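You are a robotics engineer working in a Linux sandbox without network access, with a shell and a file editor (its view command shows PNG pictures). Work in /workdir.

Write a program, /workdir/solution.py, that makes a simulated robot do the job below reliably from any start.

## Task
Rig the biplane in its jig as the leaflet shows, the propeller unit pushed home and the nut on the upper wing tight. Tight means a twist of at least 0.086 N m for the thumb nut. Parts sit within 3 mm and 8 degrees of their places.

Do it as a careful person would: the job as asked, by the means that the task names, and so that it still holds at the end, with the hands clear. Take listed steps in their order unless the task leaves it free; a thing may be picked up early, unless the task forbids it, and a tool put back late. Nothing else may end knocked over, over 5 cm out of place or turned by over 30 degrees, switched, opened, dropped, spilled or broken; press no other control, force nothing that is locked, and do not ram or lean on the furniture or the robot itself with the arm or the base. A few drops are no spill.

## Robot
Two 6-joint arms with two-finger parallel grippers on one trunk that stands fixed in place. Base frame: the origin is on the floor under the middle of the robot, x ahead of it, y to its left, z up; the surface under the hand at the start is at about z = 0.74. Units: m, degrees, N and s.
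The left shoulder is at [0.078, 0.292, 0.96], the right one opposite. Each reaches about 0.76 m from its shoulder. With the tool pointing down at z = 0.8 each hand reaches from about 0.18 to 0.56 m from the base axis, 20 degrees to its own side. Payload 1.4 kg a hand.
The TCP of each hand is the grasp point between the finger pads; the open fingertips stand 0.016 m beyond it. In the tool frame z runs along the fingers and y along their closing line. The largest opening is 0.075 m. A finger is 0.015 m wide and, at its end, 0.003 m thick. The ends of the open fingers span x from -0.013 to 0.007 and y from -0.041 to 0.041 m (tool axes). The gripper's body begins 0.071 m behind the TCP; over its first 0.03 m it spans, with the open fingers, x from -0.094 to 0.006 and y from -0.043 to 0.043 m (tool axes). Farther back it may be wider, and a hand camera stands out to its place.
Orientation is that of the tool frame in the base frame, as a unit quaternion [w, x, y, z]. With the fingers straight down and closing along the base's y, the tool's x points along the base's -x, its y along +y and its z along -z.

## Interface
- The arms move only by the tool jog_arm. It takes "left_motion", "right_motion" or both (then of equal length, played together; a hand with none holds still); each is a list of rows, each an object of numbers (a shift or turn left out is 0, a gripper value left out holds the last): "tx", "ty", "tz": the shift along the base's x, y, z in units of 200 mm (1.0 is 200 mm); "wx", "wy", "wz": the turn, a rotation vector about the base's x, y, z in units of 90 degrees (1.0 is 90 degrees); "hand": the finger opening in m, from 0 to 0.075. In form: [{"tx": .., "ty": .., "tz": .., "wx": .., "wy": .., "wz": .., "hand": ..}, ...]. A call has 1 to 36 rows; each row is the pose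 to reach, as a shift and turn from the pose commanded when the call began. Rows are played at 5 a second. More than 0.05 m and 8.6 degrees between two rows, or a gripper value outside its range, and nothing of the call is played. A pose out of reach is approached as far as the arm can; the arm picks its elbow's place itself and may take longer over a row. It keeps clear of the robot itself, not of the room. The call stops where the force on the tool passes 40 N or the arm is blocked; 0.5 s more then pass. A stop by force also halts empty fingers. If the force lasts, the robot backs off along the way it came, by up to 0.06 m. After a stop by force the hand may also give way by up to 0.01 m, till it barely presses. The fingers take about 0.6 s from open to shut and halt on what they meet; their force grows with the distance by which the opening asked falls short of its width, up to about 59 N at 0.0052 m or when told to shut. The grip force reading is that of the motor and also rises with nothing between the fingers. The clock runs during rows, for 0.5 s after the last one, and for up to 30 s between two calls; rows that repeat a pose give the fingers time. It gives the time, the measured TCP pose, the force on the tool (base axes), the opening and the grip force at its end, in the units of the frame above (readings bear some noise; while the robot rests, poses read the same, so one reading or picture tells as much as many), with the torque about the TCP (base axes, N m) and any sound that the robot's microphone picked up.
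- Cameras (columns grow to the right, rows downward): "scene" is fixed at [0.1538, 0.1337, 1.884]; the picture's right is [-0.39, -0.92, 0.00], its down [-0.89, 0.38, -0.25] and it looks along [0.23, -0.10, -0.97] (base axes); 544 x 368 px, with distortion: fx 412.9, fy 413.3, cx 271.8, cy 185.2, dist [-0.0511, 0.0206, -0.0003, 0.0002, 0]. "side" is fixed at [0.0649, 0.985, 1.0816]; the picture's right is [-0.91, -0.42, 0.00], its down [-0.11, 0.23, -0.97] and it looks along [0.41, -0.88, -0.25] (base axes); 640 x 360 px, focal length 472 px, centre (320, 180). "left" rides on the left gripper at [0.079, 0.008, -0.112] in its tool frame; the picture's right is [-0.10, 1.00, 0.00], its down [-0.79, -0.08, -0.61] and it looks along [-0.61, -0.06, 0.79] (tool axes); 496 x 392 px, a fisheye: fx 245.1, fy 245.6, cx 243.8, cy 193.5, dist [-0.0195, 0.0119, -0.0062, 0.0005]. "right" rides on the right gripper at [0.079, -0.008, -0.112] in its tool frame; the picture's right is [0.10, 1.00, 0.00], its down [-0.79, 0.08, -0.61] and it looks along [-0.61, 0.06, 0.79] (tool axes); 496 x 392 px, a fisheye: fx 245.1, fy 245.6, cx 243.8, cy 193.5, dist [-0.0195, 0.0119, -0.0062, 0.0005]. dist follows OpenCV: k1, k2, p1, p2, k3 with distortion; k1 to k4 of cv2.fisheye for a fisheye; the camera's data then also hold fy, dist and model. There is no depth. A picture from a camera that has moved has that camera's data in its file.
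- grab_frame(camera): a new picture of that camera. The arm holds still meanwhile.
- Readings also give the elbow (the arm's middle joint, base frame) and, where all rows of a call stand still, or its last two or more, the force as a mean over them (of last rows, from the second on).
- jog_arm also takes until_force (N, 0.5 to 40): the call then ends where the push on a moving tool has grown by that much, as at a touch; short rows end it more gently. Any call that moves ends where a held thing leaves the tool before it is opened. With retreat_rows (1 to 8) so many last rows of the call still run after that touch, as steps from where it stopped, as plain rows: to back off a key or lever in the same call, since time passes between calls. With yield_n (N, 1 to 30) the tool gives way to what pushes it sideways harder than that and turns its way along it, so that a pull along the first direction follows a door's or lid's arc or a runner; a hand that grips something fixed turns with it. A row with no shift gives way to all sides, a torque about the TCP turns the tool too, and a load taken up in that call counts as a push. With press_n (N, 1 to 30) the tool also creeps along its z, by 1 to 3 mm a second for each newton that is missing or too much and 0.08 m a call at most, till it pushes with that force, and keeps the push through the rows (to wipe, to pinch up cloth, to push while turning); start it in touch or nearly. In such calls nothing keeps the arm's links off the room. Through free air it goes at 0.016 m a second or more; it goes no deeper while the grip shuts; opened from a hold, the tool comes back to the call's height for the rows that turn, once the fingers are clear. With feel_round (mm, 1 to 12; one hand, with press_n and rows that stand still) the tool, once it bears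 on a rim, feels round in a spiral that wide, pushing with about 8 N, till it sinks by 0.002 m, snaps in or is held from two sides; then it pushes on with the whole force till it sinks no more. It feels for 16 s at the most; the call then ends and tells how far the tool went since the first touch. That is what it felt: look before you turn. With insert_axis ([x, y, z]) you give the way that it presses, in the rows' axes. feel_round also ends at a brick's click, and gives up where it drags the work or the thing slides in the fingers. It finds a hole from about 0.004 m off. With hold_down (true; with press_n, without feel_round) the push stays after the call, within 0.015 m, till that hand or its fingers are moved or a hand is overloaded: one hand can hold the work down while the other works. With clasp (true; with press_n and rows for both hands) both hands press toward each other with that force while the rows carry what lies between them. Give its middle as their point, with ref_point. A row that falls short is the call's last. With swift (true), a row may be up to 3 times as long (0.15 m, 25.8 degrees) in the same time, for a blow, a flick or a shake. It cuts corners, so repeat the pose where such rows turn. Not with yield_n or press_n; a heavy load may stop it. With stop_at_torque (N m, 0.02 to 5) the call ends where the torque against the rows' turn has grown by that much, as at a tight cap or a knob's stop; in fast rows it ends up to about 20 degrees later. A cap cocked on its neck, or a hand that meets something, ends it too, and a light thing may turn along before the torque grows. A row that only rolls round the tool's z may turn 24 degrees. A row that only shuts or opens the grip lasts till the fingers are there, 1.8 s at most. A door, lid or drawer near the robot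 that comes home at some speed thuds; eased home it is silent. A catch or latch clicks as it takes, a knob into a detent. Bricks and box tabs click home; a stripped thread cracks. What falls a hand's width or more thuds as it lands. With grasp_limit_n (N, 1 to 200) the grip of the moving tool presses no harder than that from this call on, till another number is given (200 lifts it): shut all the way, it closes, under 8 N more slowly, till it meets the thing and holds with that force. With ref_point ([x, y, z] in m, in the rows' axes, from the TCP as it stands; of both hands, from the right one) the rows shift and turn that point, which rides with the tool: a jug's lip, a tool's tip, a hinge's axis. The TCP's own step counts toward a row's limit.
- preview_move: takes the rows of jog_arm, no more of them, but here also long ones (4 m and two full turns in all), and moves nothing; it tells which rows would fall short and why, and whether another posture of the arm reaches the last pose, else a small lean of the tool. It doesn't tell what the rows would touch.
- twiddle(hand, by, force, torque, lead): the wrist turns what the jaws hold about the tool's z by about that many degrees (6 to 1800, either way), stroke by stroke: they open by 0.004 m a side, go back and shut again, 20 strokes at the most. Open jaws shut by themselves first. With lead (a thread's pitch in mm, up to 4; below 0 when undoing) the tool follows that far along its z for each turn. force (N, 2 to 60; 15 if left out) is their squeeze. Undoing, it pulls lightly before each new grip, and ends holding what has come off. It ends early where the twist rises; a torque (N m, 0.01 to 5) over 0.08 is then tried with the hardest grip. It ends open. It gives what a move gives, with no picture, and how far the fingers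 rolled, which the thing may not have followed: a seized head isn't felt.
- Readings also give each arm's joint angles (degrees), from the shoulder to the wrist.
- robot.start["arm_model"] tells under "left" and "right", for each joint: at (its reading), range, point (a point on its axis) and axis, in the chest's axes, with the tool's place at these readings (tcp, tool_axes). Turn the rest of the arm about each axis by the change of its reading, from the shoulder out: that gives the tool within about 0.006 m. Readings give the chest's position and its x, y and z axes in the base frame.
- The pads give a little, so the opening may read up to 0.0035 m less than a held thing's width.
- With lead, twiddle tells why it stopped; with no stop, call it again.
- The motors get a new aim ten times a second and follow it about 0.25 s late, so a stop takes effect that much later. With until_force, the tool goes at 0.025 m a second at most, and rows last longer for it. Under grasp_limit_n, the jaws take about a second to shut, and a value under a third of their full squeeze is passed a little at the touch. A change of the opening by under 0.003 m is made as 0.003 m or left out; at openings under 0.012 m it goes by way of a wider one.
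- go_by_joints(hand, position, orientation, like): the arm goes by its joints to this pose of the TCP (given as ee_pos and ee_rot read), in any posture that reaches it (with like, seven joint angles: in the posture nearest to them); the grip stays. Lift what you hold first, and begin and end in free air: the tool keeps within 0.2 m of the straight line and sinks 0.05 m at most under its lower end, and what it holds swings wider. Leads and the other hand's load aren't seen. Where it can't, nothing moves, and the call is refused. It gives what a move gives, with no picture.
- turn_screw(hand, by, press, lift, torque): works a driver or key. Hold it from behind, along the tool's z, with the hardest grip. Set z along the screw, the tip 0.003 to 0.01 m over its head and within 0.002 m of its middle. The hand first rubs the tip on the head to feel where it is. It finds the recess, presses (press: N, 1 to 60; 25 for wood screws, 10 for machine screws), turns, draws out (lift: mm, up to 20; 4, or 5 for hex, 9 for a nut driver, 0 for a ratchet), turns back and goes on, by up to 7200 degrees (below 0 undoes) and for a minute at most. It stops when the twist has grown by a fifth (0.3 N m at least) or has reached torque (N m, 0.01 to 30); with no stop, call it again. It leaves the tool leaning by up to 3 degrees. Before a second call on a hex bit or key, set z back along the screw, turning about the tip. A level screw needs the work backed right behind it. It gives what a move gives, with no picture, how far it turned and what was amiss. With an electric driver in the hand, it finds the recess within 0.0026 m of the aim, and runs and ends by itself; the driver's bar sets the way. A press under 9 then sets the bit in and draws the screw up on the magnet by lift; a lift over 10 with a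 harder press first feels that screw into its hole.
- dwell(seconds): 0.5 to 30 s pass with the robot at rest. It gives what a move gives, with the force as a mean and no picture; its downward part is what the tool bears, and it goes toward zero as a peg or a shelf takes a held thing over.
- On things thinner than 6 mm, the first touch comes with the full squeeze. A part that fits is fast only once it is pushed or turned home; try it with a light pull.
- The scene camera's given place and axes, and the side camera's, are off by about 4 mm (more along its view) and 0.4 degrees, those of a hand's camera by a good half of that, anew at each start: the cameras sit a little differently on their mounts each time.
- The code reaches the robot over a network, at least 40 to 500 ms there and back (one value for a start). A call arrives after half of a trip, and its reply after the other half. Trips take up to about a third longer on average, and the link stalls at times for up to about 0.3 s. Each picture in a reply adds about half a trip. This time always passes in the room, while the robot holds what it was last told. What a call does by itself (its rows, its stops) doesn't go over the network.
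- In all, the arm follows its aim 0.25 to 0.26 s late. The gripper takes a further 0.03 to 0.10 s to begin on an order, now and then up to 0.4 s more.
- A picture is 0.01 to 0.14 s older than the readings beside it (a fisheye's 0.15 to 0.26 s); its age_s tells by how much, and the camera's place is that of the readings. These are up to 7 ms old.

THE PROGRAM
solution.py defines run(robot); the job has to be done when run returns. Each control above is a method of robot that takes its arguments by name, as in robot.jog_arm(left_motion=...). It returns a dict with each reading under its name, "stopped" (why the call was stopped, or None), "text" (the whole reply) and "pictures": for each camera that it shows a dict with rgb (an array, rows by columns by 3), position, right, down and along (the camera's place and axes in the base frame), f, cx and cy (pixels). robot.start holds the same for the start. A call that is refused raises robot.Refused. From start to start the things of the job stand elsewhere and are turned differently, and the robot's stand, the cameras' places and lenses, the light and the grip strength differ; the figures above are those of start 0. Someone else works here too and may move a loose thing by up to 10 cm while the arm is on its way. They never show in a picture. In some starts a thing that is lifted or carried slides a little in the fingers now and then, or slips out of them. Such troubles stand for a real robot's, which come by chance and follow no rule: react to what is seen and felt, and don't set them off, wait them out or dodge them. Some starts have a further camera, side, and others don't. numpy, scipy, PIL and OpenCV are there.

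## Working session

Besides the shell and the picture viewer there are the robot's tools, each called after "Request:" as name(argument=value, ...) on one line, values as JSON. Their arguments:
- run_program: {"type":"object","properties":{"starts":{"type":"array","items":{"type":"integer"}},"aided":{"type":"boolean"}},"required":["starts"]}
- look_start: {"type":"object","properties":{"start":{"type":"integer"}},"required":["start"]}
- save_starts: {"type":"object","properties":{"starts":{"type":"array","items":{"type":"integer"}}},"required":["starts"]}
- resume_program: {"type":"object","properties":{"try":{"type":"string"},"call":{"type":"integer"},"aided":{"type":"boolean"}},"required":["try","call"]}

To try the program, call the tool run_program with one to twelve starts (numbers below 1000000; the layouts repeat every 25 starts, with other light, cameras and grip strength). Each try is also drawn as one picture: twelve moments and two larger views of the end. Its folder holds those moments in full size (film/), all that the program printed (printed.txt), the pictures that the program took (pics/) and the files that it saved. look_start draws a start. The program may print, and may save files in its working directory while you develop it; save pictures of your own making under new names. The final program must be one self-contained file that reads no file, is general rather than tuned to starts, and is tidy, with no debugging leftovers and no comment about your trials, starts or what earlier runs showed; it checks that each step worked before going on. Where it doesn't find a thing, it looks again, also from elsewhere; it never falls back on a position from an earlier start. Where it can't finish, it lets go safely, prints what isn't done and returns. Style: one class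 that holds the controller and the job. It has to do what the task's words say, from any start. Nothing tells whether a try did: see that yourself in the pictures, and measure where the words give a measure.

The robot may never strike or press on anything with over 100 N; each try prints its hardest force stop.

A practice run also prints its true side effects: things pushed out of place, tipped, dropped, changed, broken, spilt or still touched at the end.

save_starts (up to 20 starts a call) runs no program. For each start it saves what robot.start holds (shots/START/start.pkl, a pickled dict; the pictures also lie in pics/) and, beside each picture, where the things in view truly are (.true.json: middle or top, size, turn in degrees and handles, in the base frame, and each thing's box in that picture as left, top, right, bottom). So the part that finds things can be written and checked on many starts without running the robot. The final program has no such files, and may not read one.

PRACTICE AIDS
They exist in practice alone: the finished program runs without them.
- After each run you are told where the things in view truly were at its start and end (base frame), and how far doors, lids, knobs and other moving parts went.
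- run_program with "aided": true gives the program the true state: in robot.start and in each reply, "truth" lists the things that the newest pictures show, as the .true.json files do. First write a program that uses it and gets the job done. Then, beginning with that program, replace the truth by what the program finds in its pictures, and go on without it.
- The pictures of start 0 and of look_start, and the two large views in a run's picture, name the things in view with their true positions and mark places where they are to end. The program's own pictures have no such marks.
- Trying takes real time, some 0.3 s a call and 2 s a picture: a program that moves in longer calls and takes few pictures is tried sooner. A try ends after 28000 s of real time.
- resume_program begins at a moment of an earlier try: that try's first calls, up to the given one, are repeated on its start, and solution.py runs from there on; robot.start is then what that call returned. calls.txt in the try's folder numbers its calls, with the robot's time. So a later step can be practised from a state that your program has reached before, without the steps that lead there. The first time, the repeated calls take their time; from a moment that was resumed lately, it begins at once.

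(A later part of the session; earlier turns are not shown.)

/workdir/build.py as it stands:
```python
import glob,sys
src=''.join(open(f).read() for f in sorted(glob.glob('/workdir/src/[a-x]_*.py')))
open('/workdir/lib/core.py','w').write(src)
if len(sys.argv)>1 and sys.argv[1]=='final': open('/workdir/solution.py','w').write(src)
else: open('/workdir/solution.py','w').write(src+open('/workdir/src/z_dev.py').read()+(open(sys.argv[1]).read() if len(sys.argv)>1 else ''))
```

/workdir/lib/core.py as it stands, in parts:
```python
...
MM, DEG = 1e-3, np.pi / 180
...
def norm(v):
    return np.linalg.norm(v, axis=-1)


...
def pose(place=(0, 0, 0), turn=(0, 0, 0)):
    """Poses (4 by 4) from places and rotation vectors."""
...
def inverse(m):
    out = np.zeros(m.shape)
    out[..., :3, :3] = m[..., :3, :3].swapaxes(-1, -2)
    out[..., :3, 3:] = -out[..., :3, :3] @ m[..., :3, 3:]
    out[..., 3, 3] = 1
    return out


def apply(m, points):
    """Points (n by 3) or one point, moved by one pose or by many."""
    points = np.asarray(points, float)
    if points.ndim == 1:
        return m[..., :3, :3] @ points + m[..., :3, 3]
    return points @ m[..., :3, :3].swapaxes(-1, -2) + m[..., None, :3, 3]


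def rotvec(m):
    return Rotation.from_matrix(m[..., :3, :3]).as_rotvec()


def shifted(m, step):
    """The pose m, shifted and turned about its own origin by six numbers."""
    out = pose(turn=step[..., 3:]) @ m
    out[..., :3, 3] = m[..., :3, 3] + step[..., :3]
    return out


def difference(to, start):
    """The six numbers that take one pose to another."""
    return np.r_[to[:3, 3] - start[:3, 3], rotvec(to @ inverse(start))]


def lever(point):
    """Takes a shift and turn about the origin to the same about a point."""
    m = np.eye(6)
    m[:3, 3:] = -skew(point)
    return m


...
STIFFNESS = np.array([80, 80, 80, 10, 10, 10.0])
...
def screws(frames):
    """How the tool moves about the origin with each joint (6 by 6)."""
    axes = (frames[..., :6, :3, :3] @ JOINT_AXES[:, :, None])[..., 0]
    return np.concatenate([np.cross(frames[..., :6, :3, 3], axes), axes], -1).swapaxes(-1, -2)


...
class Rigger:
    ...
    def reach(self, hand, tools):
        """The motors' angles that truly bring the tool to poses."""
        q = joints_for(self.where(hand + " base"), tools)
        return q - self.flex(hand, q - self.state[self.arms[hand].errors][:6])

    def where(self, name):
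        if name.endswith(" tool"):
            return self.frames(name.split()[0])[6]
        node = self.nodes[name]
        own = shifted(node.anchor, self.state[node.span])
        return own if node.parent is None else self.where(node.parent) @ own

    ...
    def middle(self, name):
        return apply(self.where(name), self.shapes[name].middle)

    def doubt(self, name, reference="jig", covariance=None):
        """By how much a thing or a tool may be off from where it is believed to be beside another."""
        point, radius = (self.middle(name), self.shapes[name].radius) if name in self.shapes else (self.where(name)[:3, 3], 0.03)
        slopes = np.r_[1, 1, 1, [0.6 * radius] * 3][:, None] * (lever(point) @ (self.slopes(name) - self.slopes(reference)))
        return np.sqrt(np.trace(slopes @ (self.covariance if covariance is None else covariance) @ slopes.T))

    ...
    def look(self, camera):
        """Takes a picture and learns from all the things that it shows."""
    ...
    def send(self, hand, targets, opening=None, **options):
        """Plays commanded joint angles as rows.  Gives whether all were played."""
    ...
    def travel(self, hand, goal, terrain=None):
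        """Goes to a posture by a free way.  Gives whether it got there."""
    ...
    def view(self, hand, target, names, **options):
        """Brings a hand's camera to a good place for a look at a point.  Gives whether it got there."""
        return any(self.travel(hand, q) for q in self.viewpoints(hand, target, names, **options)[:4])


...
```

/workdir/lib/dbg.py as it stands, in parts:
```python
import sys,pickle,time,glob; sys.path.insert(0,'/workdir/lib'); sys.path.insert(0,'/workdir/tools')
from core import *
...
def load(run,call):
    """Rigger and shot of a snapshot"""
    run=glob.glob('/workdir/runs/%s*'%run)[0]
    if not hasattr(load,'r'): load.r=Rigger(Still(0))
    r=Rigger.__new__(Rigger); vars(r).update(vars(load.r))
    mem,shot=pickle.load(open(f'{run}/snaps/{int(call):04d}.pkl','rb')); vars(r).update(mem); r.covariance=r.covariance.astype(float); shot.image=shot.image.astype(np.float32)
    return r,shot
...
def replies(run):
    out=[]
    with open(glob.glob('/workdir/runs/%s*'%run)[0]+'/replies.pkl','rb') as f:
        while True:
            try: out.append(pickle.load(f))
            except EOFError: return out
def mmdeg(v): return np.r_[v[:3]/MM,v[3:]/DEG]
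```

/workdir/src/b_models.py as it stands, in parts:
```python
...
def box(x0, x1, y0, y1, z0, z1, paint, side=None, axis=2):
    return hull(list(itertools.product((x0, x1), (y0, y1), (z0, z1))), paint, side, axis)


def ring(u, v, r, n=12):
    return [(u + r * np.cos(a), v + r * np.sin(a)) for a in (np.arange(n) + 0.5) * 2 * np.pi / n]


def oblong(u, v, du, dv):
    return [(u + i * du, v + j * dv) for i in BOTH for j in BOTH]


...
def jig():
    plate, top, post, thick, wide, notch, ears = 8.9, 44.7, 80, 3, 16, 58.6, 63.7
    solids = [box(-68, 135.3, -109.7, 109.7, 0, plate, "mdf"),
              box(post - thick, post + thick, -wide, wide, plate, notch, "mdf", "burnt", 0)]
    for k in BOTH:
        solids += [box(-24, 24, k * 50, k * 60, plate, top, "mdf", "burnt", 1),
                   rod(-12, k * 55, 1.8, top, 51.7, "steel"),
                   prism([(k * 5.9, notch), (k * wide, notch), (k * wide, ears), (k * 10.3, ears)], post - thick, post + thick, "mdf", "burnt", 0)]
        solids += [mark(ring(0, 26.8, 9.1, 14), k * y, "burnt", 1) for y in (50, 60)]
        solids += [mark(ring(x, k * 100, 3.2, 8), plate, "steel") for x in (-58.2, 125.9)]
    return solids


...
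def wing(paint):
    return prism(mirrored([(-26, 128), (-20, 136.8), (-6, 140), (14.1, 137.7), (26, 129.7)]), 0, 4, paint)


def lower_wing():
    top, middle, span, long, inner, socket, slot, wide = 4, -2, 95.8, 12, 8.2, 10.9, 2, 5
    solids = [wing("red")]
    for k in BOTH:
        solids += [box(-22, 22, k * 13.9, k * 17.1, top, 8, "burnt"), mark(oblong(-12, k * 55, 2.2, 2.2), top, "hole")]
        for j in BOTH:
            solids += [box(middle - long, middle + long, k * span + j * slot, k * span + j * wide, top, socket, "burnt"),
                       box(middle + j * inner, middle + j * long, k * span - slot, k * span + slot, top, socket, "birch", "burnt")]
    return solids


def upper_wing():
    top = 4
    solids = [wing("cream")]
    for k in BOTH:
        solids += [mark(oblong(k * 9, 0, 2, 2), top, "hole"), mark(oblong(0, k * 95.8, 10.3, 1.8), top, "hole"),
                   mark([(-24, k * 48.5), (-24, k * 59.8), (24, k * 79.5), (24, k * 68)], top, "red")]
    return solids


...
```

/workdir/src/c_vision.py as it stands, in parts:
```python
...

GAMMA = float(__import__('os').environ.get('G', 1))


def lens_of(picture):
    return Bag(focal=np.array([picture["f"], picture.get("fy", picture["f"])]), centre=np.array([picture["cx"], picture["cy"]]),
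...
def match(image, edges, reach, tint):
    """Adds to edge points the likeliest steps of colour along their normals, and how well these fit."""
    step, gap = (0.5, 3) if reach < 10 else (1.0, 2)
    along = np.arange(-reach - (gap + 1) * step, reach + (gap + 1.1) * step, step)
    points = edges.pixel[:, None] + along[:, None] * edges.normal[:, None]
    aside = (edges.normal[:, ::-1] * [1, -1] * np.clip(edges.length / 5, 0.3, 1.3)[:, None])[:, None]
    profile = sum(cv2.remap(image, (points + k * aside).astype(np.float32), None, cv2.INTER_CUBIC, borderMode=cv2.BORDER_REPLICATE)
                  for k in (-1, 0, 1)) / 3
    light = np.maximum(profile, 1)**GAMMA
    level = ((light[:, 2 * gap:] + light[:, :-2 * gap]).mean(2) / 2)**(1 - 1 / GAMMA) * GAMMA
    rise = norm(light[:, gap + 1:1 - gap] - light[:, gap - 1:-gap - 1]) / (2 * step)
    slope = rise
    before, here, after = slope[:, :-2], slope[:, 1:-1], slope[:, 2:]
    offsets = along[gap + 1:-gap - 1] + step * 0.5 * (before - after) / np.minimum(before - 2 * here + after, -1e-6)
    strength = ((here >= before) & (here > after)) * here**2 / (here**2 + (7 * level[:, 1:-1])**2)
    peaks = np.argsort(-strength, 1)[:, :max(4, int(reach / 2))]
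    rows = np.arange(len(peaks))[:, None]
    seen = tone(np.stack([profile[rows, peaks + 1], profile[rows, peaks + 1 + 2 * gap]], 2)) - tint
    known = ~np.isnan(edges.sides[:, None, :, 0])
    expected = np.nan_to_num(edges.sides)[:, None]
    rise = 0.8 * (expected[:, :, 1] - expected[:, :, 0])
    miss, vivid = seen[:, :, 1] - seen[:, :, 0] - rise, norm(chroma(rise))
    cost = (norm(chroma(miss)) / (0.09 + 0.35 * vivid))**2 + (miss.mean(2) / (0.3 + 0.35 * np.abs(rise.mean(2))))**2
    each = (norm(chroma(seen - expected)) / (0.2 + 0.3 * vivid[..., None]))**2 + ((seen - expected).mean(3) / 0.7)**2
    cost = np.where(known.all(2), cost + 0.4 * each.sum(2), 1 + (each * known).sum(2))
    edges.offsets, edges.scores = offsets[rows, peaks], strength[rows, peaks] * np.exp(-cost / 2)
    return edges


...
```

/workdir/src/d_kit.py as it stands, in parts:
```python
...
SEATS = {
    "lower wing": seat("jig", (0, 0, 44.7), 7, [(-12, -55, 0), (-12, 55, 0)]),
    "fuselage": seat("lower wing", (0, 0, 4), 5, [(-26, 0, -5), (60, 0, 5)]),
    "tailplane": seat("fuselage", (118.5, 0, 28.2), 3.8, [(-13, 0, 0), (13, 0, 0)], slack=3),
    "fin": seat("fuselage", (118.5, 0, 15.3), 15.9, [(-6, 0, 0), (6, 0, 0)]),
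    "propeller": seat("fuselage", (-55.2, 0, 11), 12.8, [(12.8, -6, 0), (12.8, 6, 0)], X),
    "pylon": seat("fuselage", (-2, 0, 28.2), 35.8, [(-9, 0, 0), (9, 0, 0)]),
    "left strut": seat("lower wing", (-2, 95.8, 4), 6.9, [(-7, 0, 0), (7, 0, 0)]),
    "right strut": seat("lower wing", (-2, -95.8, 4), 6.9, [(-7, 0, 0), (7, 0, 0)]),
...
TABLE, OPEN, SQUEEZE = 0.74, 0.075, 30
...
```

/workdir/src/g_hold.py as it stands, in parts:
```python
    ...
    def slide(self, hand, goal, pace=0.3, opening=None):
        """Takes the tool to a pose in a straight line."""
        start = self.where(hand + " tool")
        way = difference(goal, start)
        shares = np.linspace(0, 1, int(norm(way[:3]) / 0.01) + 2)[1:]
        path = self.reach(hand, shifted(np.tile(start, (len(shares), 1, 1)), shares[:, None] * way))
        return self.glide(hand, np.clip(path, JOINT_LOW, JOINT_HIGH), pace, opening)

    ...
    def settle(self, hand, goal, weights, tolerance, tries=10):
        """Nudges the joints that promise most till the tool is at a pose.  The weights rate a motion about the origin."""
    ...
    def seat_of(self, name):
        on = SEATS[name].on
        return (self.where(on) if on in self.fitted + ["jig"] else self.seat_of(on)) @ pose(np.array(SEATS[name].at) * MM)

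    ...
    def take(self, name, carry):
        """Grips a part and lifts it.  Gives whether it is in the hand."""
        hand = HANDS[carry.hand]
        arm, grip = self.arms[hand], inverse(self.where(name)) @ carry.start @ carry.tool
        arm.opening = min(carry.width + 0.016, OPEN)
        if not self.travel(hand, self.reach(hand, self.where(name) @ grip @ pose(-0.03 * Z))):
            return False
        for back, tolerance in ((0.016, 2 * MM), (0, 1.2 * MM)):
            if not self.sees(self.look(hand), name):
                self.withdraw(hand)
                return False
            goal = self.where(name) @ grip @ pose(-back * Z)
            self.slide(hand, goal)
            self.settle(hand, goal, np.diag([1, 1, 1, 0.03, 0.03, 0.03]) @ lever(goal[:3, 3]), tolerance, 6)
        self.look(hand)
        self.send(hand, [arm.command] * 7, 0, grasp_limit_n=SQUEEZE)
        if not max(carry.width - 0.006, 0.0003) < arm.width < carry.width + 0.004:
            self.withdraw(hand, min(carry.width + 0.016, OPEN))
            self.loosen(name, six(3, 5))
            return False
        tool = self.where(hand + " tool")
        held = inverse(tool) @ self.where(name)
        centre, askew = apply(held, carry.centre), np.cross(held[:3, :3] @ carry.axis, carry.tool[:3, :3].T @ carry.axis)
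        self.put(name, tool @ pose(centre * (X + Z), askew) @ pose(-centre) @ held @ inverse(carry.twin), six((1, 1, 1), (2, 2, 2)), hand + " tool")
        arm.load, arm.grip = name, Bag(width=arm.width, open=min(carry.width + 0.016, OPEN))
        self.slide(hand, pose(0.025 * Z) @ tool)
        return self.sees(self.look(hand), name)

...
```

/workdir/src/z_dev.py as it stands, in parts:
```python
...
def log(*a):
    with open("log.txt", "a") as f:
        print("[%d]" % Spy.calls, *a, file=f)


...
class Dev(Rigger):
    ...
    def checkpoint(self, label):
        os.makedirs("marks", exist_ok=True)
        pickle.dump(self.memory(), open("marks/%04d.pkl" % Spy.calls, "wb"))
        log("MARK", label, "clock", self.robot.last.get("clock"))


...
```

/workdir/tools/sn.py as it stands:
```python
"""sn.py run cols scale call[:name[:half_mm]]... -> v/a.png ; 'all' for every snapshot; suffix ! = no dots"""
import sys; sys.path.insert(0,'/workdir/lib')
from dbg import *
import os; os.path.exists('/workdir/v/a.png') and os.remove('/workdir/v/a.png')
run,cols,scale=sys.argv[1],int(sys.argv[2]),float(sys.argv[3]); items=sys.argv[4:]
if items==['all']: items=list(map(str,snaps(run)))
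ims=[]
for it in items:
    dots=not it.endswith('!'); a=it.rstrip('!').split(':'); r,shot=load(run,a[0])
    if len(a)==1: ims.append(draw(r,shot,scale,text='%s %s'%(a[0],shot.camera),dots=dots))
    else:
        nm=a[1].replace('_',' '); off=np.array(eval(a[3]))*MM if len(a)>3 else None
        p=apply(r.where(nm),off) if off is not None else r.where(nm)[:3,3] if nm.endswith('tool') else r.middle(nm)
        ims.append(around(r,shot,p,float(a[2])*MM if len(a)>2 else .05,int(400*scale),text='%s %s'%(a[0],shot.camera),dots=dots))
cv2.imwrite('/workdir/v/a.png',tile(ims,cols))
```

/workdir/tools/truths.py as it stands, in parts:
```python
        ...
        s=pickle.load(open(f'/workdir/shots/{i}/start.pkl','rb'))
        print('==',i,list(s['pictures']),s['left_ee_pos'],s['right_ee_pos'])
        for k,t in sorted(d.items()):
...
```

```bash
cd /workdir && python3 - <<'E'
s=open('src/c_vision.py').read()
s=s.replace("GAMMA = float(__import__('os').environ.get('G', 1))\n\n\n","")
old=s[s.index("    light = np.maximum(profile, 1)"):s.index("    before, here, after = ")]
new='''    light = np.maximum(profile, 1)**1.5
    grain = 10.5 * np.cbrt((light[:, 2 * gap:] + light[:, :-2 * gap]).mean(2) / 2)[:, 1:-1]
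    slope = norm(light[:, gap + 1:1 - gap] - light[:, gap - 1:-gap - 1]) / (2 * step)
'''
s=s.replace(old,new).replace("(7 * level[:, 1:-1])**2","grain**2")
open('src/c_vision.py','w').write(s)
s=open('src/b_models.py').read()
s=s.replace("[(-26, 128), (-20, 136.8), (-6, 140), (14.1, 137.7), (26, 129.7)]","[(-26, 128), (-20, 137), (-6, 140), (14, 138), (26, 130)]")
s=s.replace("= 4, -2, 95.8, 12, 8.2, 10.9, 2, 5","= 4, -2, 96, 11.5, 8.2, 11, 2, 5").replace("k * 13.9, k * 17.1, top, 8,","k * 14.3, k * 17.2, top, 8.2,")
s=s.replace("oblong(k * 9, 0, 2, 2)","oblong(k * 9, 0, 2.2, 2.2)").replace("oblong(0, k * 95.8, 10.3, 1.8)","oblong(0, k * 96, 10.3, 2)")
s=s.replace("= 8.9, 44.7, 80, 3, 16, 58.6, 63.7","= 8.6, 44.8, 80, 3, 16, 58.4, 63.5").replace("box(-68, 135.3, -109.7, 109.7,","box(-68, 135.7, -110, 110,").replace("top, 51.7,","top, 52.6,").replace("ring(x, k * 100, 3.2, 8), plate, \"steel\") for x in (-58.2, 125.9)","ring(x, k * 100, 3.6, 8), plate, \"steel\") for x in (-58, 126)")
open('src/b_models.py','w').write(s)
s=open('src/d_kit.py').read()
s=s.replace('(0, 0, 44.7), 7,','(0, 0, 44.8), 7.8,').replace('95.8','96').replace('4), 6.9,','4), 7,')
open('src/d_kit.py','w').write(s)
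s=open('src/g_hold.py').read()
s+='''    # ---- fitting

    def aim(self, hand, name, lift):
        """The pose of the tool that has the part which it holds so far before its seat."""
        seat = self.seat_of(name)
        place = pose(-lift * seat[:3, :3] @ SEATS[name].way) @ seat @ self.arms[hand].grip.askew
        return place @ inverse(self.where(name)) @ self.where(hand + " tool")

    def gaps(self, name):
        """How far each of a part's key points is from its place, in the seat's axes."""
        keys = np.array(SEATS[name].keys) * MM
        return apply(inverse(self.seat_of(name)) @ self.where(name), keys) - keys

    def height(self, name):
        return -self.gaps(name).mean(0) @ SEATS[name].way

    def line_up(self, hand, name, lift, tolerance, tries=10):
        """Nudges a part to where the shoulder's swing alone takes it into its seat's mouth."""
        seat, frames = SEATS[name], self.frames(hand)
        way, keys = self.seat_of(name)[:3, :3] @ seat.way, apply(self.where(name), np.array(seat.keys) * MM)
        moves, swing = np.array([lever(key)[:3] for key in keys]), screws(frames)[:, 1]
        sink = way @ moves.mean(0)
        swing = swing / (sink @ swing) * (abs(way[2]) > 0.5)
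        aside = np.vstack((np.eye(3) - np.outer(way, way)) @ moves) / np.sqrt(len(keys))
        weights = np.vstack([np.vstack([aside, 0.012 * np.eye(6)[3:]]) @ (np.eye(6) - np.outer(swing, sink)), 0.15 * sink])
        back = lever(self.where(hand + " tool")[:3, 3]) @ swing * (seat.depth * MM - lift)
        goal = shifted(self.aim(hand, name, seat.depth * MM), back) if back.any() else self.aim(hand, name, lift)
        return self.settle(hand, goal, weights, tolerance, tries)

    def swing(self, hand, name, height, push):
        """Lowers a part by the shoulder alone, pushing at most so much beyond its friction.  Gives whether it got down to a height."""
        arm = self.arms[hand]
        start, sink = arm.q, -(lever(self.middle(name)) @ screws(self.frames(hand)))[2, 1]
        due = (self.height(name) - height) / sink
        lead = 0.6 * arm.band[1]
        while self.height(name) > height and lead < due + arm.band[1] + push * sink / STIFFNESS[1]:
            self.send(hand, [start + arm.bias + np.eye(6)[1] * (lead + step * DEG) for step in (0.1, 0.2, 0.3, 0.3)])
            lead += 0.3 * DEG
            log("  swing lead %.2f" % (lead / DEG), (arm.q - start) / DEG, "h %.2f" % (self.height(name) / MM), self.robot.last[hand + "_wrist_force"])
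        self.send(hand, [arm.q + arm.bias])
        return self.height(name) <= height

'''
s=s.replace("Bag(width=arm.width, open=min(carry.width + 0.016, OPEN))","Bag(width=arm.width, open=min(carry.width + 0.016, OPEN), askew=np.eye(4))")
open('src/g_hold.py','w').write(s)
E
cat > /tmp/x1.py <<'E'


class Trial(Dev):
    def show(self, name, tag=""):
        log("   ", tag, "gaps", (self.gaps(name) / MM).ravel(), "rot", rotvec(inverse(self.seat_of(name)) @ self.where(name)) / DEG, "doubt %.2f" % (self.doubt(name, SEATS[name].on) / MM))

    def trial(self, resumed):
        name = "lower wing"
        hand, other = "left", "right"
        self.arms[hand].grip.askew = np.eye(4)
        depth = SEATS[name].depth * MM
        log("travel", self.travel(hand, self.reach(hand, self.aim(hand, name, depth + 0.015))))
        self.look(hand); self.show(name)
        log("view", self.view(other, apply(self.seat_of(name), (-0.012, -0.055, 0.01)), [name], distances=(0.13, 0.22)))
        self.look(other); self.show(name)
        self.slide(hand, self.aim(hand, name, depth + 0.004)); self.show(name, "slid")
        self.checkpoint("hover")
        for k in range(3):
            for i in range(2):
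                self.look(hand); self.show(name, "own"); self.look(other); self.show(name, "other")
                self.line_up(hand, name, depth + 0.002, 0.3 * MM); self.show(name, "lined")
            ok = self.swing(hand, name, depth - 1.5 * MM, 4)
            self.show(name, "swung %s" % ok)
            self.look(hand); self.show(name, "own"); self.look(other); self.show(name, "other")
            self.slide(hand, self.aim(hand, name, depth + 0.004)); self.show(name, "slid")
E
python3 build.py /tmp/x1.py; echo "012_start9 32" > resume.txt; cat runs/012_start9/calls.txt | sed -n '28,35p' | cut -c1-150
```

```text
28 81.5 s jog_arm
29 81.6 s grab_frame
30 84.7 s jog_arm
31 87.1 s jog_arm
32 87.2 s grab_frame
33 91.1 s jog_arm
34 91.2 s grab_frame
35 91.8 s grab_frame
```

Request:
resume_program(try="012_start9", call=32)

```text
start 9: the program ran to its end; ended at 261 s after 120 calls; force stops 0; side effects: biplane lower is still touched; picture: runs/013_start9/film.png
truly, at the start (base frame, m): lower wing middle [0.395, 0.27, 0.76], turned -90.0 degrees; upper wing middle [0.477, 0.27, 0.757], turned -90.0 degrees; tailplane middle [0.557, 0.27, 0.756], turned -90.0 degrees; fuselage middle [0.547, 0.071, 0.775], turned -98.0 degrees; wing strut middle [0.537, -0.364, 0.775], turned -90.0 degrees; wing strut middle [0.537, -0.4, 0.775], turned -90.0 degrees; wing pylon middle [0.615, -0.305, 0.751], turned -146.0 degrees; tail fin middle [0.542, -0.436, 0.77], turned -90.0 degrees; propeller unit middle [0.411, -0.4, 0.771], turned -90.0 degrees; thumb nut middle [0.56, -0.174, 0.746], turned 9.0 degrees; mailing box lid flap middle [0.3, -0.581, 0.741], turned to 0.0 degrees (shut 90.0, open 0.0); mailing box left lid wing middle [0.191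, -0.671, 0.741], turned to 0.0 degrees (shut 90.0, open 0.0); mailing box lid middle [0.3, -0.673, 0.741], turned to 0.0 degrees (shut 90.0, open 0.0); mailing box right lid wing middle [0.409, -0.671, 0.741], turned to 0.0 degrees (shut 90.0, open 0.0); mailing box left back ear middle [0.181, -0.771, 0.741], turned to 0.0 degrees (shut 90.0, open 0.0); mailing box back wall middle [0.3, -0.77, 0.741], turned to -0.0 degrees (shut 90.0, open 0.0)
truly, at the end (base frame, m): lower wing middle [0.467, -0.037, 0.804], turned -90.0 degrees; upper wing middle [0.477, 0.27, 0.757], turned -90.0 degrees; tailplane middle [0.557, 0.27, 0.756], turned -90.0 degrees; fuselage middle [0.545, 0.072, 0.775], turned -101.0 degrees; wing strut middle [0.537, -0.364, 0.775], turned -90.0 degrees; wing strut middle [0.537, -0.4, 0.775], turned -90.0 degrees; wing pylon middle [0.615, -0.305, 0.751], turned -146.0 degrees; tail fin middle [0.542, -0.436, 0.77], turned -90.0 degrees; propeller unit middle [0.411, -0.4, 0.771], turned -90.0 degrees; thumb nut middle [0.56, -0.174, 0.746], turned 9.0 degrees; biplane leaflet middle [0.722, -0.015, 0.885], turned -90.0 degrees; mailing box lid flap middle [0.3, -0.581, 0.741], turned to 0.0 degrees (shut 90.0, open 0.0)
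truly, parts that move: mailing box lid flap turns from 90 (shut) to 0 (open) degrees: 0 at the start, 0 to 0 on the way, 0 at the end; mailing box left lid wing turns from 90 (shut) to 0 (open) degrees: 0 at the start, 0 to 0 on the way, 0 at the end; mailing box lid turns from 90 (shut) to 0 (open) degrees: 0 at the start, 0 to 0 on the way, 0 at the end; mailing box right lid wing turns from 90 (shut) to 0 (open) degrees: 0 at the start, 0 to 0 on the way, 0 at the end; mailing box left back ear turns from 90 (shut) to 0 (open) degrees: 0 at the start, 0 to 0 on the way, 0 at the end; mailing box back wall turns from 90 (shut) to 0 (open) degrees: -0 at the start, -0 to -0 on the way, -0 at the end
```

```bash
cd /workdir && cat $(ls -d runs/* | tail -1)/log.txt | cut -c1-200
```

```text
[33] travel True
[34] look left q 0.58 jig 105/0.67 bench 12/0.81 stand 5/0.76 fuselag 41/0.29 leaflet 27/0.85 lower w 200/0.48 0.3s
[34]      gaps [-2.49  1.55 22.8  -1.11  1.53 24.2 ] rot [ 0.73  0.42 -0.71] doubt 0.60
[35] view True
[36] look right q 0.71 jig 73/0.68 bench 20/0.84 stand 82/0.75 tray 21/0.79 propell 10/0.29 pylon 9/0.78 nut 21/0.61 leaflet 21/0.84 lower w 99/0.62 0.3s
[36]      gaps [-4.47  3.03 19.84 -2.59  2.96 23.26] rot [ 1.79  0.6  -0.97] doubt 0.53
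[37]     slid gaps [-3.14  3.73 13.99 -2.51  3.71 15.8 ] rot [ 0.94  0.19 -0.33] doubt 1.00
[37] MARK hover clock 101.9
[38] look left q 0.55 jig 105/0.65 bench 12/0.81 stand 7/0.82 fuselag 41/0.20 leaflet 26/0.82 lower w 204/0.19 0.3s
[38]     own gaps [-2.63  3.88 14.28 -1.91  3.86 16.13] rot [ 0.96  0.1  -0.38] doubt 0.51
[39] look right q 0.70 jig 68/0.68 bench 20/0.86 stand 83/0.76 tray 21/0.79 propell 10/0.33 pylon 9/0.74 nut 24/0.51 leaflet 21/0.84 lower w 98/0.16 0.3s
[39]     other gaps [-2.67  3.89 14.22 -1.94  3.87 16.11] rot [ 0.98  0.04 -0.38] doubt 0.52
[49] settle left [ 2.64 -4.03 -5.61 -1.14 -0.22  0.38] -> [-1.85  1.2  -4.98 -0.41  0.4  -0.15] left 1.08 in 10
[49]     lined gaps [ 2.6  -1.59 14.35  2.31 -1.59 14.83] rot [ 0.25 -0.58  0.15] doubt 0.89
[50] look left q 0.55 jig 107/0.66 bench 11/0.78 stand 4/0.76 fuselag 41/0.17 leaflet 27/0.83 lower w 206/0.15 0.3s
[50]     own gaps [ 3.06 -1.27 14.61  2.61 -1.27 15.07] rot [ 0.24 -0.59  0.24] doubt 0.53
[51] look right q 0.72 jig 74/0.68 bench 20/0.86 stand 83/0.76 tray 20/0.79 propell 9/0.33 pylon 9/0.78 nut 17/0.63 leaflet 20/0.85 lower w 99/0.16 0.3s
[51]     other gaps [ 3.04 -1.27 14.57  2.59 -1.27 15.06] rot [ 0.26 -0.63  0.23] doubt 0.54
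[61] settle left [-2.18  0.86 -5.22 -0.41  0.45 -0.24] -> [-1.72  1.12 -5.18 -0.53  0.05 -0.07] left 0.95 in 10
[61]     lined gaps [ 2.3  -1.47 14.47  2.16 -1.47 15.19] rot [ 0.37 -0.22  0.07] doubt 0.78
[62]   swing lead 1.19 [-0.01 -0.03  0.21 -0.16 -0.   -0.01] h 14.18 [-7.0, 7.1, 0.7]
[63]   swing lead 1.49 [-0.01  0.14 -0.17  0.02 -0.01 -0.03] h 14.35 [2.2, -2.1, 2.4]
[64]   swing lead 1.79 [ 0.03  0.1   0.   -0.1  -0.02 -0.05] h 13.94 [-1.6, 0.7, 3.4]
[65]   swing lead 2.09 [-0.06  0.05  0.1  -0.16 -0.01 -0.02] h 13.95 [-7.2, 5.2, 1.3]
[66]   swing lead 2.39 [ 0.01  0.07  0.11 -0.17 -0.02 -0.06] h 13.79 [-7.5, 5.8, 2.8]
[67]   swing lead 2.69 [ 0.01  0.24 -0.21 -0.06 -0.02 -0.06] h 13.64 [0.1, -0.1, 4.4]
[68]   swing lead 2.99 [-0.04  0.13  0.13 -0.19 -0.01 -0.02] h 13.17 [-10.1, 8.3, 2.3]
[69]   swing lead 3.29 [-0.05  0.28 -0.18 -0.07 -0.01 -0.02] h 13.19 [-1.2, 0.8, 6.1]
[70]   swing lead 3.59 [-0.09  0.77 -1.    0.53 -0.01 -0.03] h 12.64 [-9.4, 8.4, 5.2]
[71]   swing lead 3.89 [-0.05  1.02 -1.59  0.79 -0.04 -0.02] h 13.00 [4.2, -2.4, 7.3]
[72]     swung False gaps [ 2.28 -2.62 14.18  2.27 -2.62 15.1 ] rot [ 0.48 -0.18  0.  ] doubt 1.07
[73] look left q 0.55 jig 107/0.66 bench 12/0.79 stand 3/0.71 fuselag 41/0.19 leaflet 26/0.83 lower w 204/0.16 0.3s
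[73]     own gaps [ 2.73 -1.91 14.01  2.5  -1.91 14.99] rot [ 0.51 -0.14  0.12] doubt 0.55
[74] look right q 0.71 jig 74/0.69 bench 20/0.85 stand 83/0.76 tray 20/0.80 propell 9/0.26 pylon 8/0.76 nut 17/0.63 leaflet 20/0.85 lower w 100/0.18 0.3s
[74]     other gaps [ 2.72 -1.9  13.98  2.48 -1.91 14.98] rot [ 0.52 -0.17  0.12] doubt 0.56
[75]     slid gaps [ 3.13 -2.03 15.13  3.02 -2.03 14.83] rot [-0.16 -0.83  0.06] doubt 0.92
[76] look left q 0.56 jig 107/0.66 bench 11/0.78 stand 4/0.81 fuselag 39/0.19 leaflet 27/0.83 lower w 207/0.15 0.3s
[76]     own gaps [ 2.82 -1.86 14.81  2.77 -1.86 14.55] rot [-0.13 -0.78  0.03] doubt 0.57
[77] look right q 0.71 jig 75/0.67 bench 20/0.85 stand 83/0.75 tray 20/0.80 propell 9/0.33 pylon 8/0.76 nut 15/0.68 leaflet 20/0.86 lower w 100/0.12 0.3s
[77]     other gaps [ 2.81 -1.85 14.8   2.77 -1.85 14.55] rot [-0.13 -0.79  0.03] doubt 0.58
[87] settle left [-2.18  1.42 -5.02 -0.02  0.62 -0.03] -> [-1.37  1.04 -4.66 -0.22  0.28 -0.07] left 0.78 in 10
[87]     lined gaps [ 2.   -1.45 14.28  1.86 -1.45 14.4 ] rot [ 0.06 -0.46  0.07] doubt 0.76
[88] look left q 0.55 jig 108/0.65 bench 11/0.80 stand 3/0.80 fuselag 41/0.19 leaflet 27/0.84 lower w 207/0.15 0.3s
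[88]     own gaps [ 2.19 -1.6  14.57  2.12 -1.6  14.6 ] rot [ 0.02 -0.52  0.04] doubt 0.58
[89] look right q 0.72 jig 73/0.68 bench 20/0.84 stand 83/0.77 tray 20/0.80 propell 9/0.33 pylon 8/0.76 nut 18/0.64 leaflet 20/0.86 lower w 99/0.14 0.3s
[89]     other gaps [ 2.18 -1.6  14.56  2.12 -1.6  14.6 ] rot [ 0.02 -0.53  0.04] doubt 0.59
[99] settle left [-1.59  1.18 -4.9  -0.17  0.35 -0.04] -> [-1.25  2.04 -4.89 -0.38  0.32  0.11] left 1.17 in 10
[99]     lined gaps [ 1.67 -2.38 14.3   1.88 -2.38 14.74] rot [ 0.23 -0.49 -0.11] doubt 0.85
[100]   swing lead 1.19 [ 0.02  0.02  0.04 -0.06 -0.14 -0.  ] h 14.17 [-3.6, 3.0, 1.9]
[101]   swing lead 1.49 [ 0.06  0.22 -0.28  0.02 -0.09  0.02] h 13.92 [6.0, -4.7, 4.0]
[102]   swing lead 1.79 [ 0.05  0.25 -0.25  0.04 -0.09  0.01] h 13.47 [-4.4, 3.4, 1.6]
[103]   swing lead 2.09 [ 0.07  0.32 -0.4   0.09 -0.13  0.02] h 13.49 [0.4, -0.8, 4.1]
[104]   swing lead 2.39 [ 0.11  0.36 -0.38  0.08 -0.15  0.01] h 13.08 [1.0, -1.6, 5.2]
[105]   swing lead 2.69 [ 0.06  0.4  -0.43  0.12 -0.13  0.01] h 12.99 [1.0, -1.4, 4.9]
[106]   swing lead 2.99 [ 0.1   0.33 -0.19 -0.01 -0.19  0.01] h 12.56 [-5.4, 4.3, 5.7]
[107]   swing lead 3.29 [ 0.07  0.34 -0.28 -0.01 -0.2  -0.01] h 12.86 [-1.4, 1.7, 6.7]
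[108]   swing lead 3.59 [-0.02  0.46 -0.45  0.04 -0.08 -0.07] h 12.58 [-0.5, 0.1, 6.9]
[109]   swing lead 3.89 [ 0.05  0.44 -0.38  0.01 -0.12  0.04] h 12.40 [-1.9, 0.5, 7.5]
[110]     swung False gaps [ 2.59 -2.61 14.38  2.72 -2.61 14.6 ] rot [ 0.11 -0.5  -0.07] doubt 0.97
[111] look left q 0.56 jig 108/0.66 bench 11/0.81 stand 3/0.78 fuselag 39/0.21 leaflet 26/0.84 lower w 207/0.16 0.3s
[111]     own gaps [ 2.54 -2.45 14.34  2.59 -2.45 14.57] rot [ 0.12 -0.47 -0.03] doubt 0.60
[112] look right q 0.71 jig 73/0.68 bench 20/0.84 stand 83/0.76 tray 20/0.81 propell 9/0.33 pylon 8/0.76 nut 18/0.64 leaflet 20/0.85 lower w 100/0.14 0.3s
[112]     other gaps [ 2.53 -2.45 14.33  2.59 -2.45 14.57] rot [ 0.13 -0.47 -0.03] doubt 0.61
[113]     slid gaps [ 2.89 -1.82 14.8   2.77 -1.82 14.18] rot [-0.32 -0.84  0.06] doubt 0.88
[114] look left q 0.55 jig 108/0.66 bench 11/0.78 stand 3/0.80 fuselag 38/0.19 leaflet 27/0.83 lower w 207/0.16 0.3s
[114]     own gaps [ 2.53 -2.23 14.84  2.59 -2.23 14.19] rot [-0.33 -0.87 -0.03] doubt 0.62
[115] look right q 0.71 jig 74/0.66 bench 20/0.84 stand 83/0.77 tray 20/0.81 propell 9/0.34 pylon 8/0.76 nut 17/0.65 leaflet 20/0.85 lower w 100/0.13 0.3s
[115]     other gaps [ 2.53 -2.23 14.83  2.58 -2.23 14.19] rot [-0.33 -0.88 -0.03] doubt 0.63
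[125] settle left [-1.94  1.77 -4.82  0.18  0.7   0.03] -> [-2.18  1.33 -4.85 -0.19  0.64 -0.01] left 1.40 in 10
[125]     lined gaps [ 2.81 -1.73 14.43  2.78 -1.73 14.49] rot [ 0.03 -0.81  0.01] doubt 0.94
[126] look left q 0.56 jig 107/0.66 bench 11/0.82 stand 4/0.81 fuselag 40/0.20 leaflet 27/0.84 lower w 207/0.16 0.3s
[126]     own gaps [ 2.83 -1.58 14.54  2.8  -1.58 14.63] rot [ 0.05 -0.82  0.02] doubt 0.64
[127] look right q 0.71 jig 75/0.67 bench 20/0.84 stand 83/0.76 tray 20/0.80 propell 9/0.35 pylon 8/0.76 nut 17/0.66 leaflet 20/0.85 lower w 99/0.12 0.3s
[127]     other gaps [ 2.82 -1.57 14.53  2.79 -1.57 14.63] rot [ 0.05 -0.82  0.01] doubt 0.64
[137] settle left [-2.19  1.18 -4.98 -0.2   0.65 -0.02] -> [-1.19  0.71 -5.06 -0.44  0.28  0.01] left 0.88 in 10
[137]     lined gaps [ 1.72 -1.06 14.41  1.74 -1.06 14.96] rot [ 0.29 -0.46 -0.01] doubt 0.85
[138]   swing lead 1.27 [-0.02  0.    0.08 -0.03  0.06 -0.01] h 14.31 [1.7, -1.8, 3.5]
[139]   swing lead 1.57 [ 0.01 -0.02  0.25 -0.16  0.    0.01] h 13.74 [-2.1, 1.6, 2.1]
[140]   swing lead 1.87 [-0.09  0.03  0.19 -0.13  0.08 -0.06] h 13.62 [-0.9, 0.5, 3.4]
[141]   swing lead 2.17 [ 0.01  0.01  0.29 -0.21 -0.03 -0.02] h 13.34 [-2.9, 2.7, 2.9]
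[142]   swing lead 2.47 [-0.07  0.03  0.3  -0.21  0.01  0.01] h 13.15 [-2.3, 1.8, 4.3]
[143]   swing lead 2.77 [-0.03 -0.02  0.49 -0.29  0.    0.02] h 12.71 [-10.4, 8.9, 3.3]
[144]   swing lead 3.07 [-0.04  0.11  0.21 -0.19 -0.04  0.01] h 12.84 [-1.4, 1.1, 5.8]
[145]   swing lead 3.37 [-0.06  0.34 -0.16  0.12 -0.04  0.  ] h 12.44 [-9.3, 7.7, 4.6]
[146]   swing lead 3.67 [-0.03  0.47 -0.4   0.21 -0.03  0.02] h 12.36 [-4.0, 2.1, 6.8]
[147]   swing lead 3.97 [-0.05  0.54 -0.48  0.2  -0.04  0.01] h 12.21 [-2.4, 2.0, 8.4]
[148]   swing lead 4.27 [-0.09  0.5  -0.32  0.07 -0.02 -0.07] h 11.79 [-7.4, 4.8, 7.8]
[149]     swung False gaps [ 1.5  -1.37 13.95  1.64 -1.37 14.72] rot [ 0.4  -0.42 -0.07] doubt 1.03
[150] look left q 0.56 jig 108/0.66 bench 11/0.82 stand 5/0.75 fuselag 41/0.22 leaflet 26/0.84 lower w 206/0.19 0.3s
[150]     own gaps [ 1.83 -1.17 14.12  1.83 -1.17 14.82] rot [ 0.37 -0.42 -0.  ] doubt 0.65
[151] look right q 0.71 jig 72/0.67 bench 20/0.84 stand 83/0.76 tray 20/0.80 propell 9/0.33 pylon 8/0.78 nut 21/0.64 leaflet 20/0.86 lower w 100/0.18 0.3s
[151]     other gaps [ 1.82 -1.17 14.11  1.83 -1.17 14.82] rot [ 0.37 -0.42 -0.  ] doubt 0.66
[152]     slid gaps [ 1.92 -0.97 14.64  1.82 -0.97 14.53] rot [-0.05 -0.78  0.06] doubt 0.89
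[152] MARK end clock 261.0
```

```bash
cd /workdir && python3 tools/sn.py 013 2 1.5 34 36 38 39
```

```text
(no output)
```

View /workdir/v/a.png

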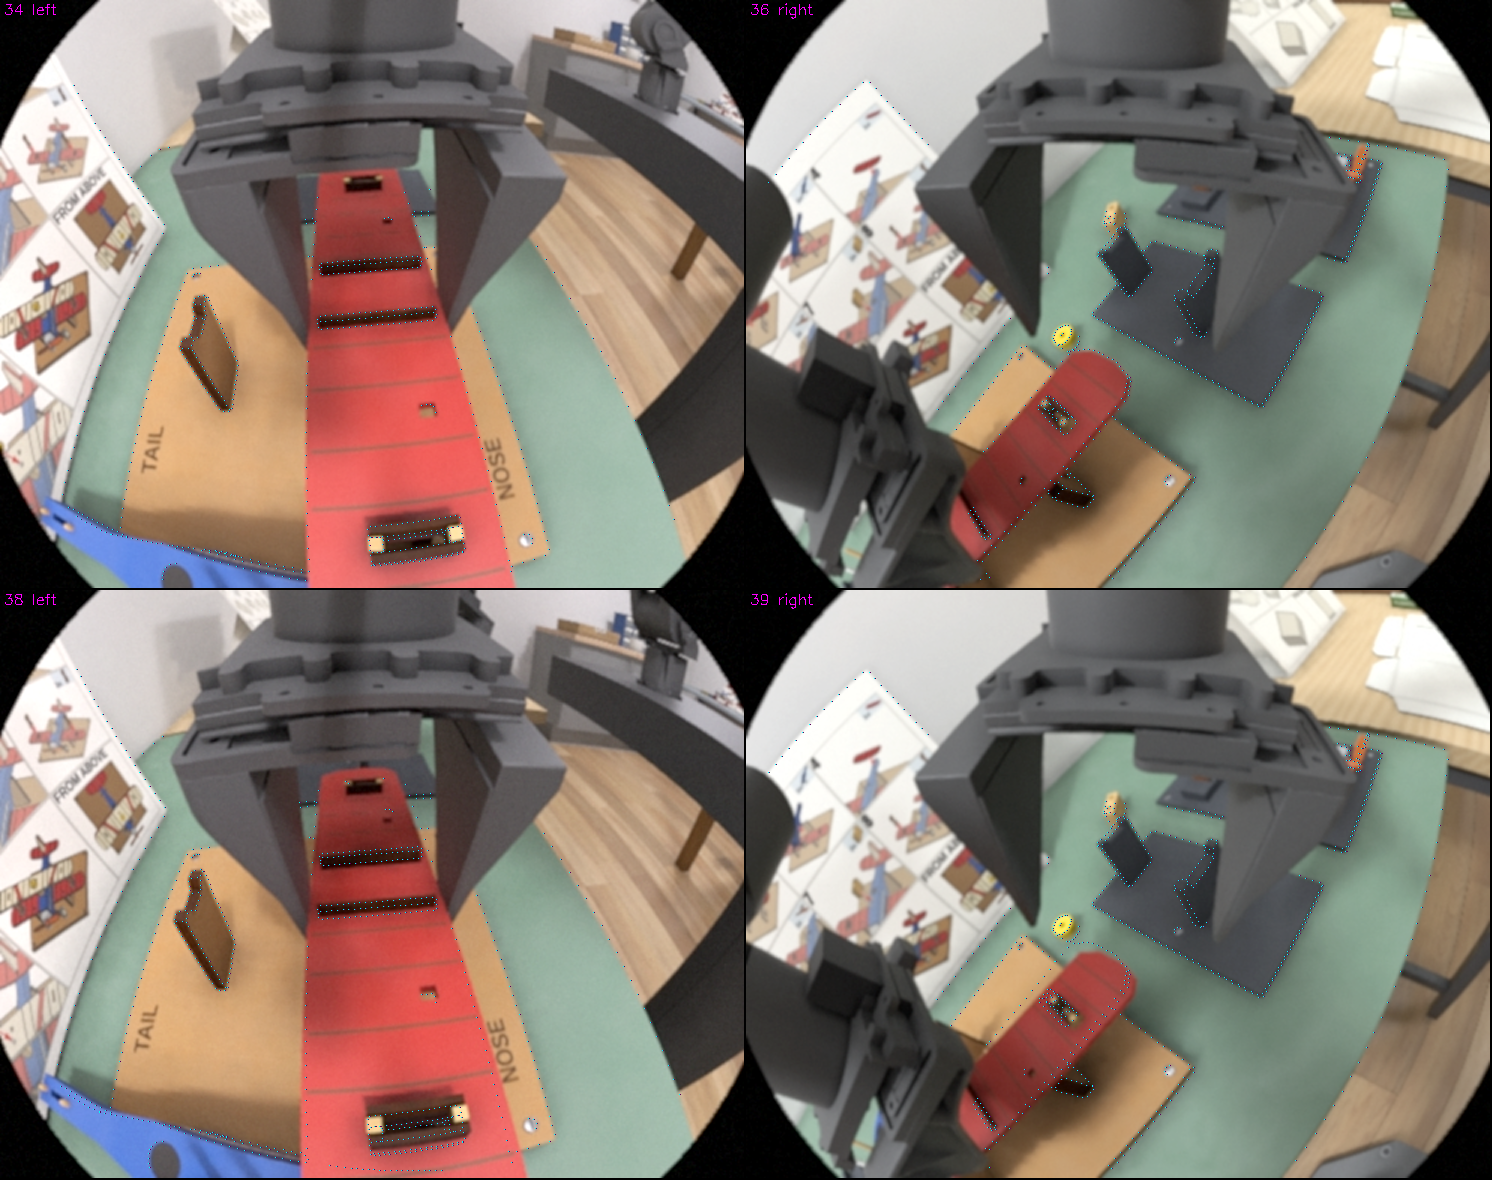

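```bash
cd /workdir && cat > /tmp/a.py <<'E'
import sys; sys.path.insert(0,'/workdir/lib')
from dbg import *
for c,k,kw,r in replies('013')[:6]:
    print(c,k,r.get('clock'),r.get('left_joint angles'),r.get('left_ee_pos'),r.get('left_wrist_force'),r.get('left_gripper_width'),list(r.keys()) if c==34 else '')
for c in (34,36):
    r,s=load('013',c); print(mmdeg(difference(r.where('left tool'),r.where('jig')@pose((0,0,0),(0,np.pi,0))))[:3], mmdeg(r.state[r.nodes['lower wing'].span]), r.state[r.arms['left'].errors]/DEG)
E
python3 /tmp/a.py
```

```text
33 jog_arm 94.1 [42.0, 64.9, 0.0, 40.1, 65.5, 85.4, -52.1] [0.4637, -0.0351, 0.8226] [7.5, -6.7, 1.2] 0.0512 
34 grab_frame None None None None None ['stopped', 'text', 'taken']
35 jog_arm 99.2 [42.0, 64.7, 0.0, 40.8, 65.3, 85.4, -52.1] [0.4629, -0.0339, 0.8214] [-0.6, 0.5, -0.3] 0.0512 
36 grab_frame None None None None None 
37 jog_arm 101.9 [41.7, 63.2, 0.0, 45.3, 61.5, 85.1, -51.7] [0.4635, -0.0329, 0.8149] [-5.7, 3.3, 0.3] 0.0512 
38 grab_frame None None None None None 
[-0.83 16.12 79.25] [-0.22 -0.73  0.13  0.58  0.72 -0.14] [ 0.14  0.28 -0.24  3.47 -1.45 -3.24 -0.    0.02  0.12  0.46  0.63  0.51  0.06 -0.06 -0.01  0.13 -0.    0.03]
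[-2.34 17.35 77.59] [-0.09 -0.9   0.35  0.63  1.42  0.05] [ 0.08  0.27 -0.24  3.5  -1.43 -3.27 -0.    0.03  0.12  0.45  0.71  0.51  0.01 -0.03  0.01  0.18  0.09  0.05]
```

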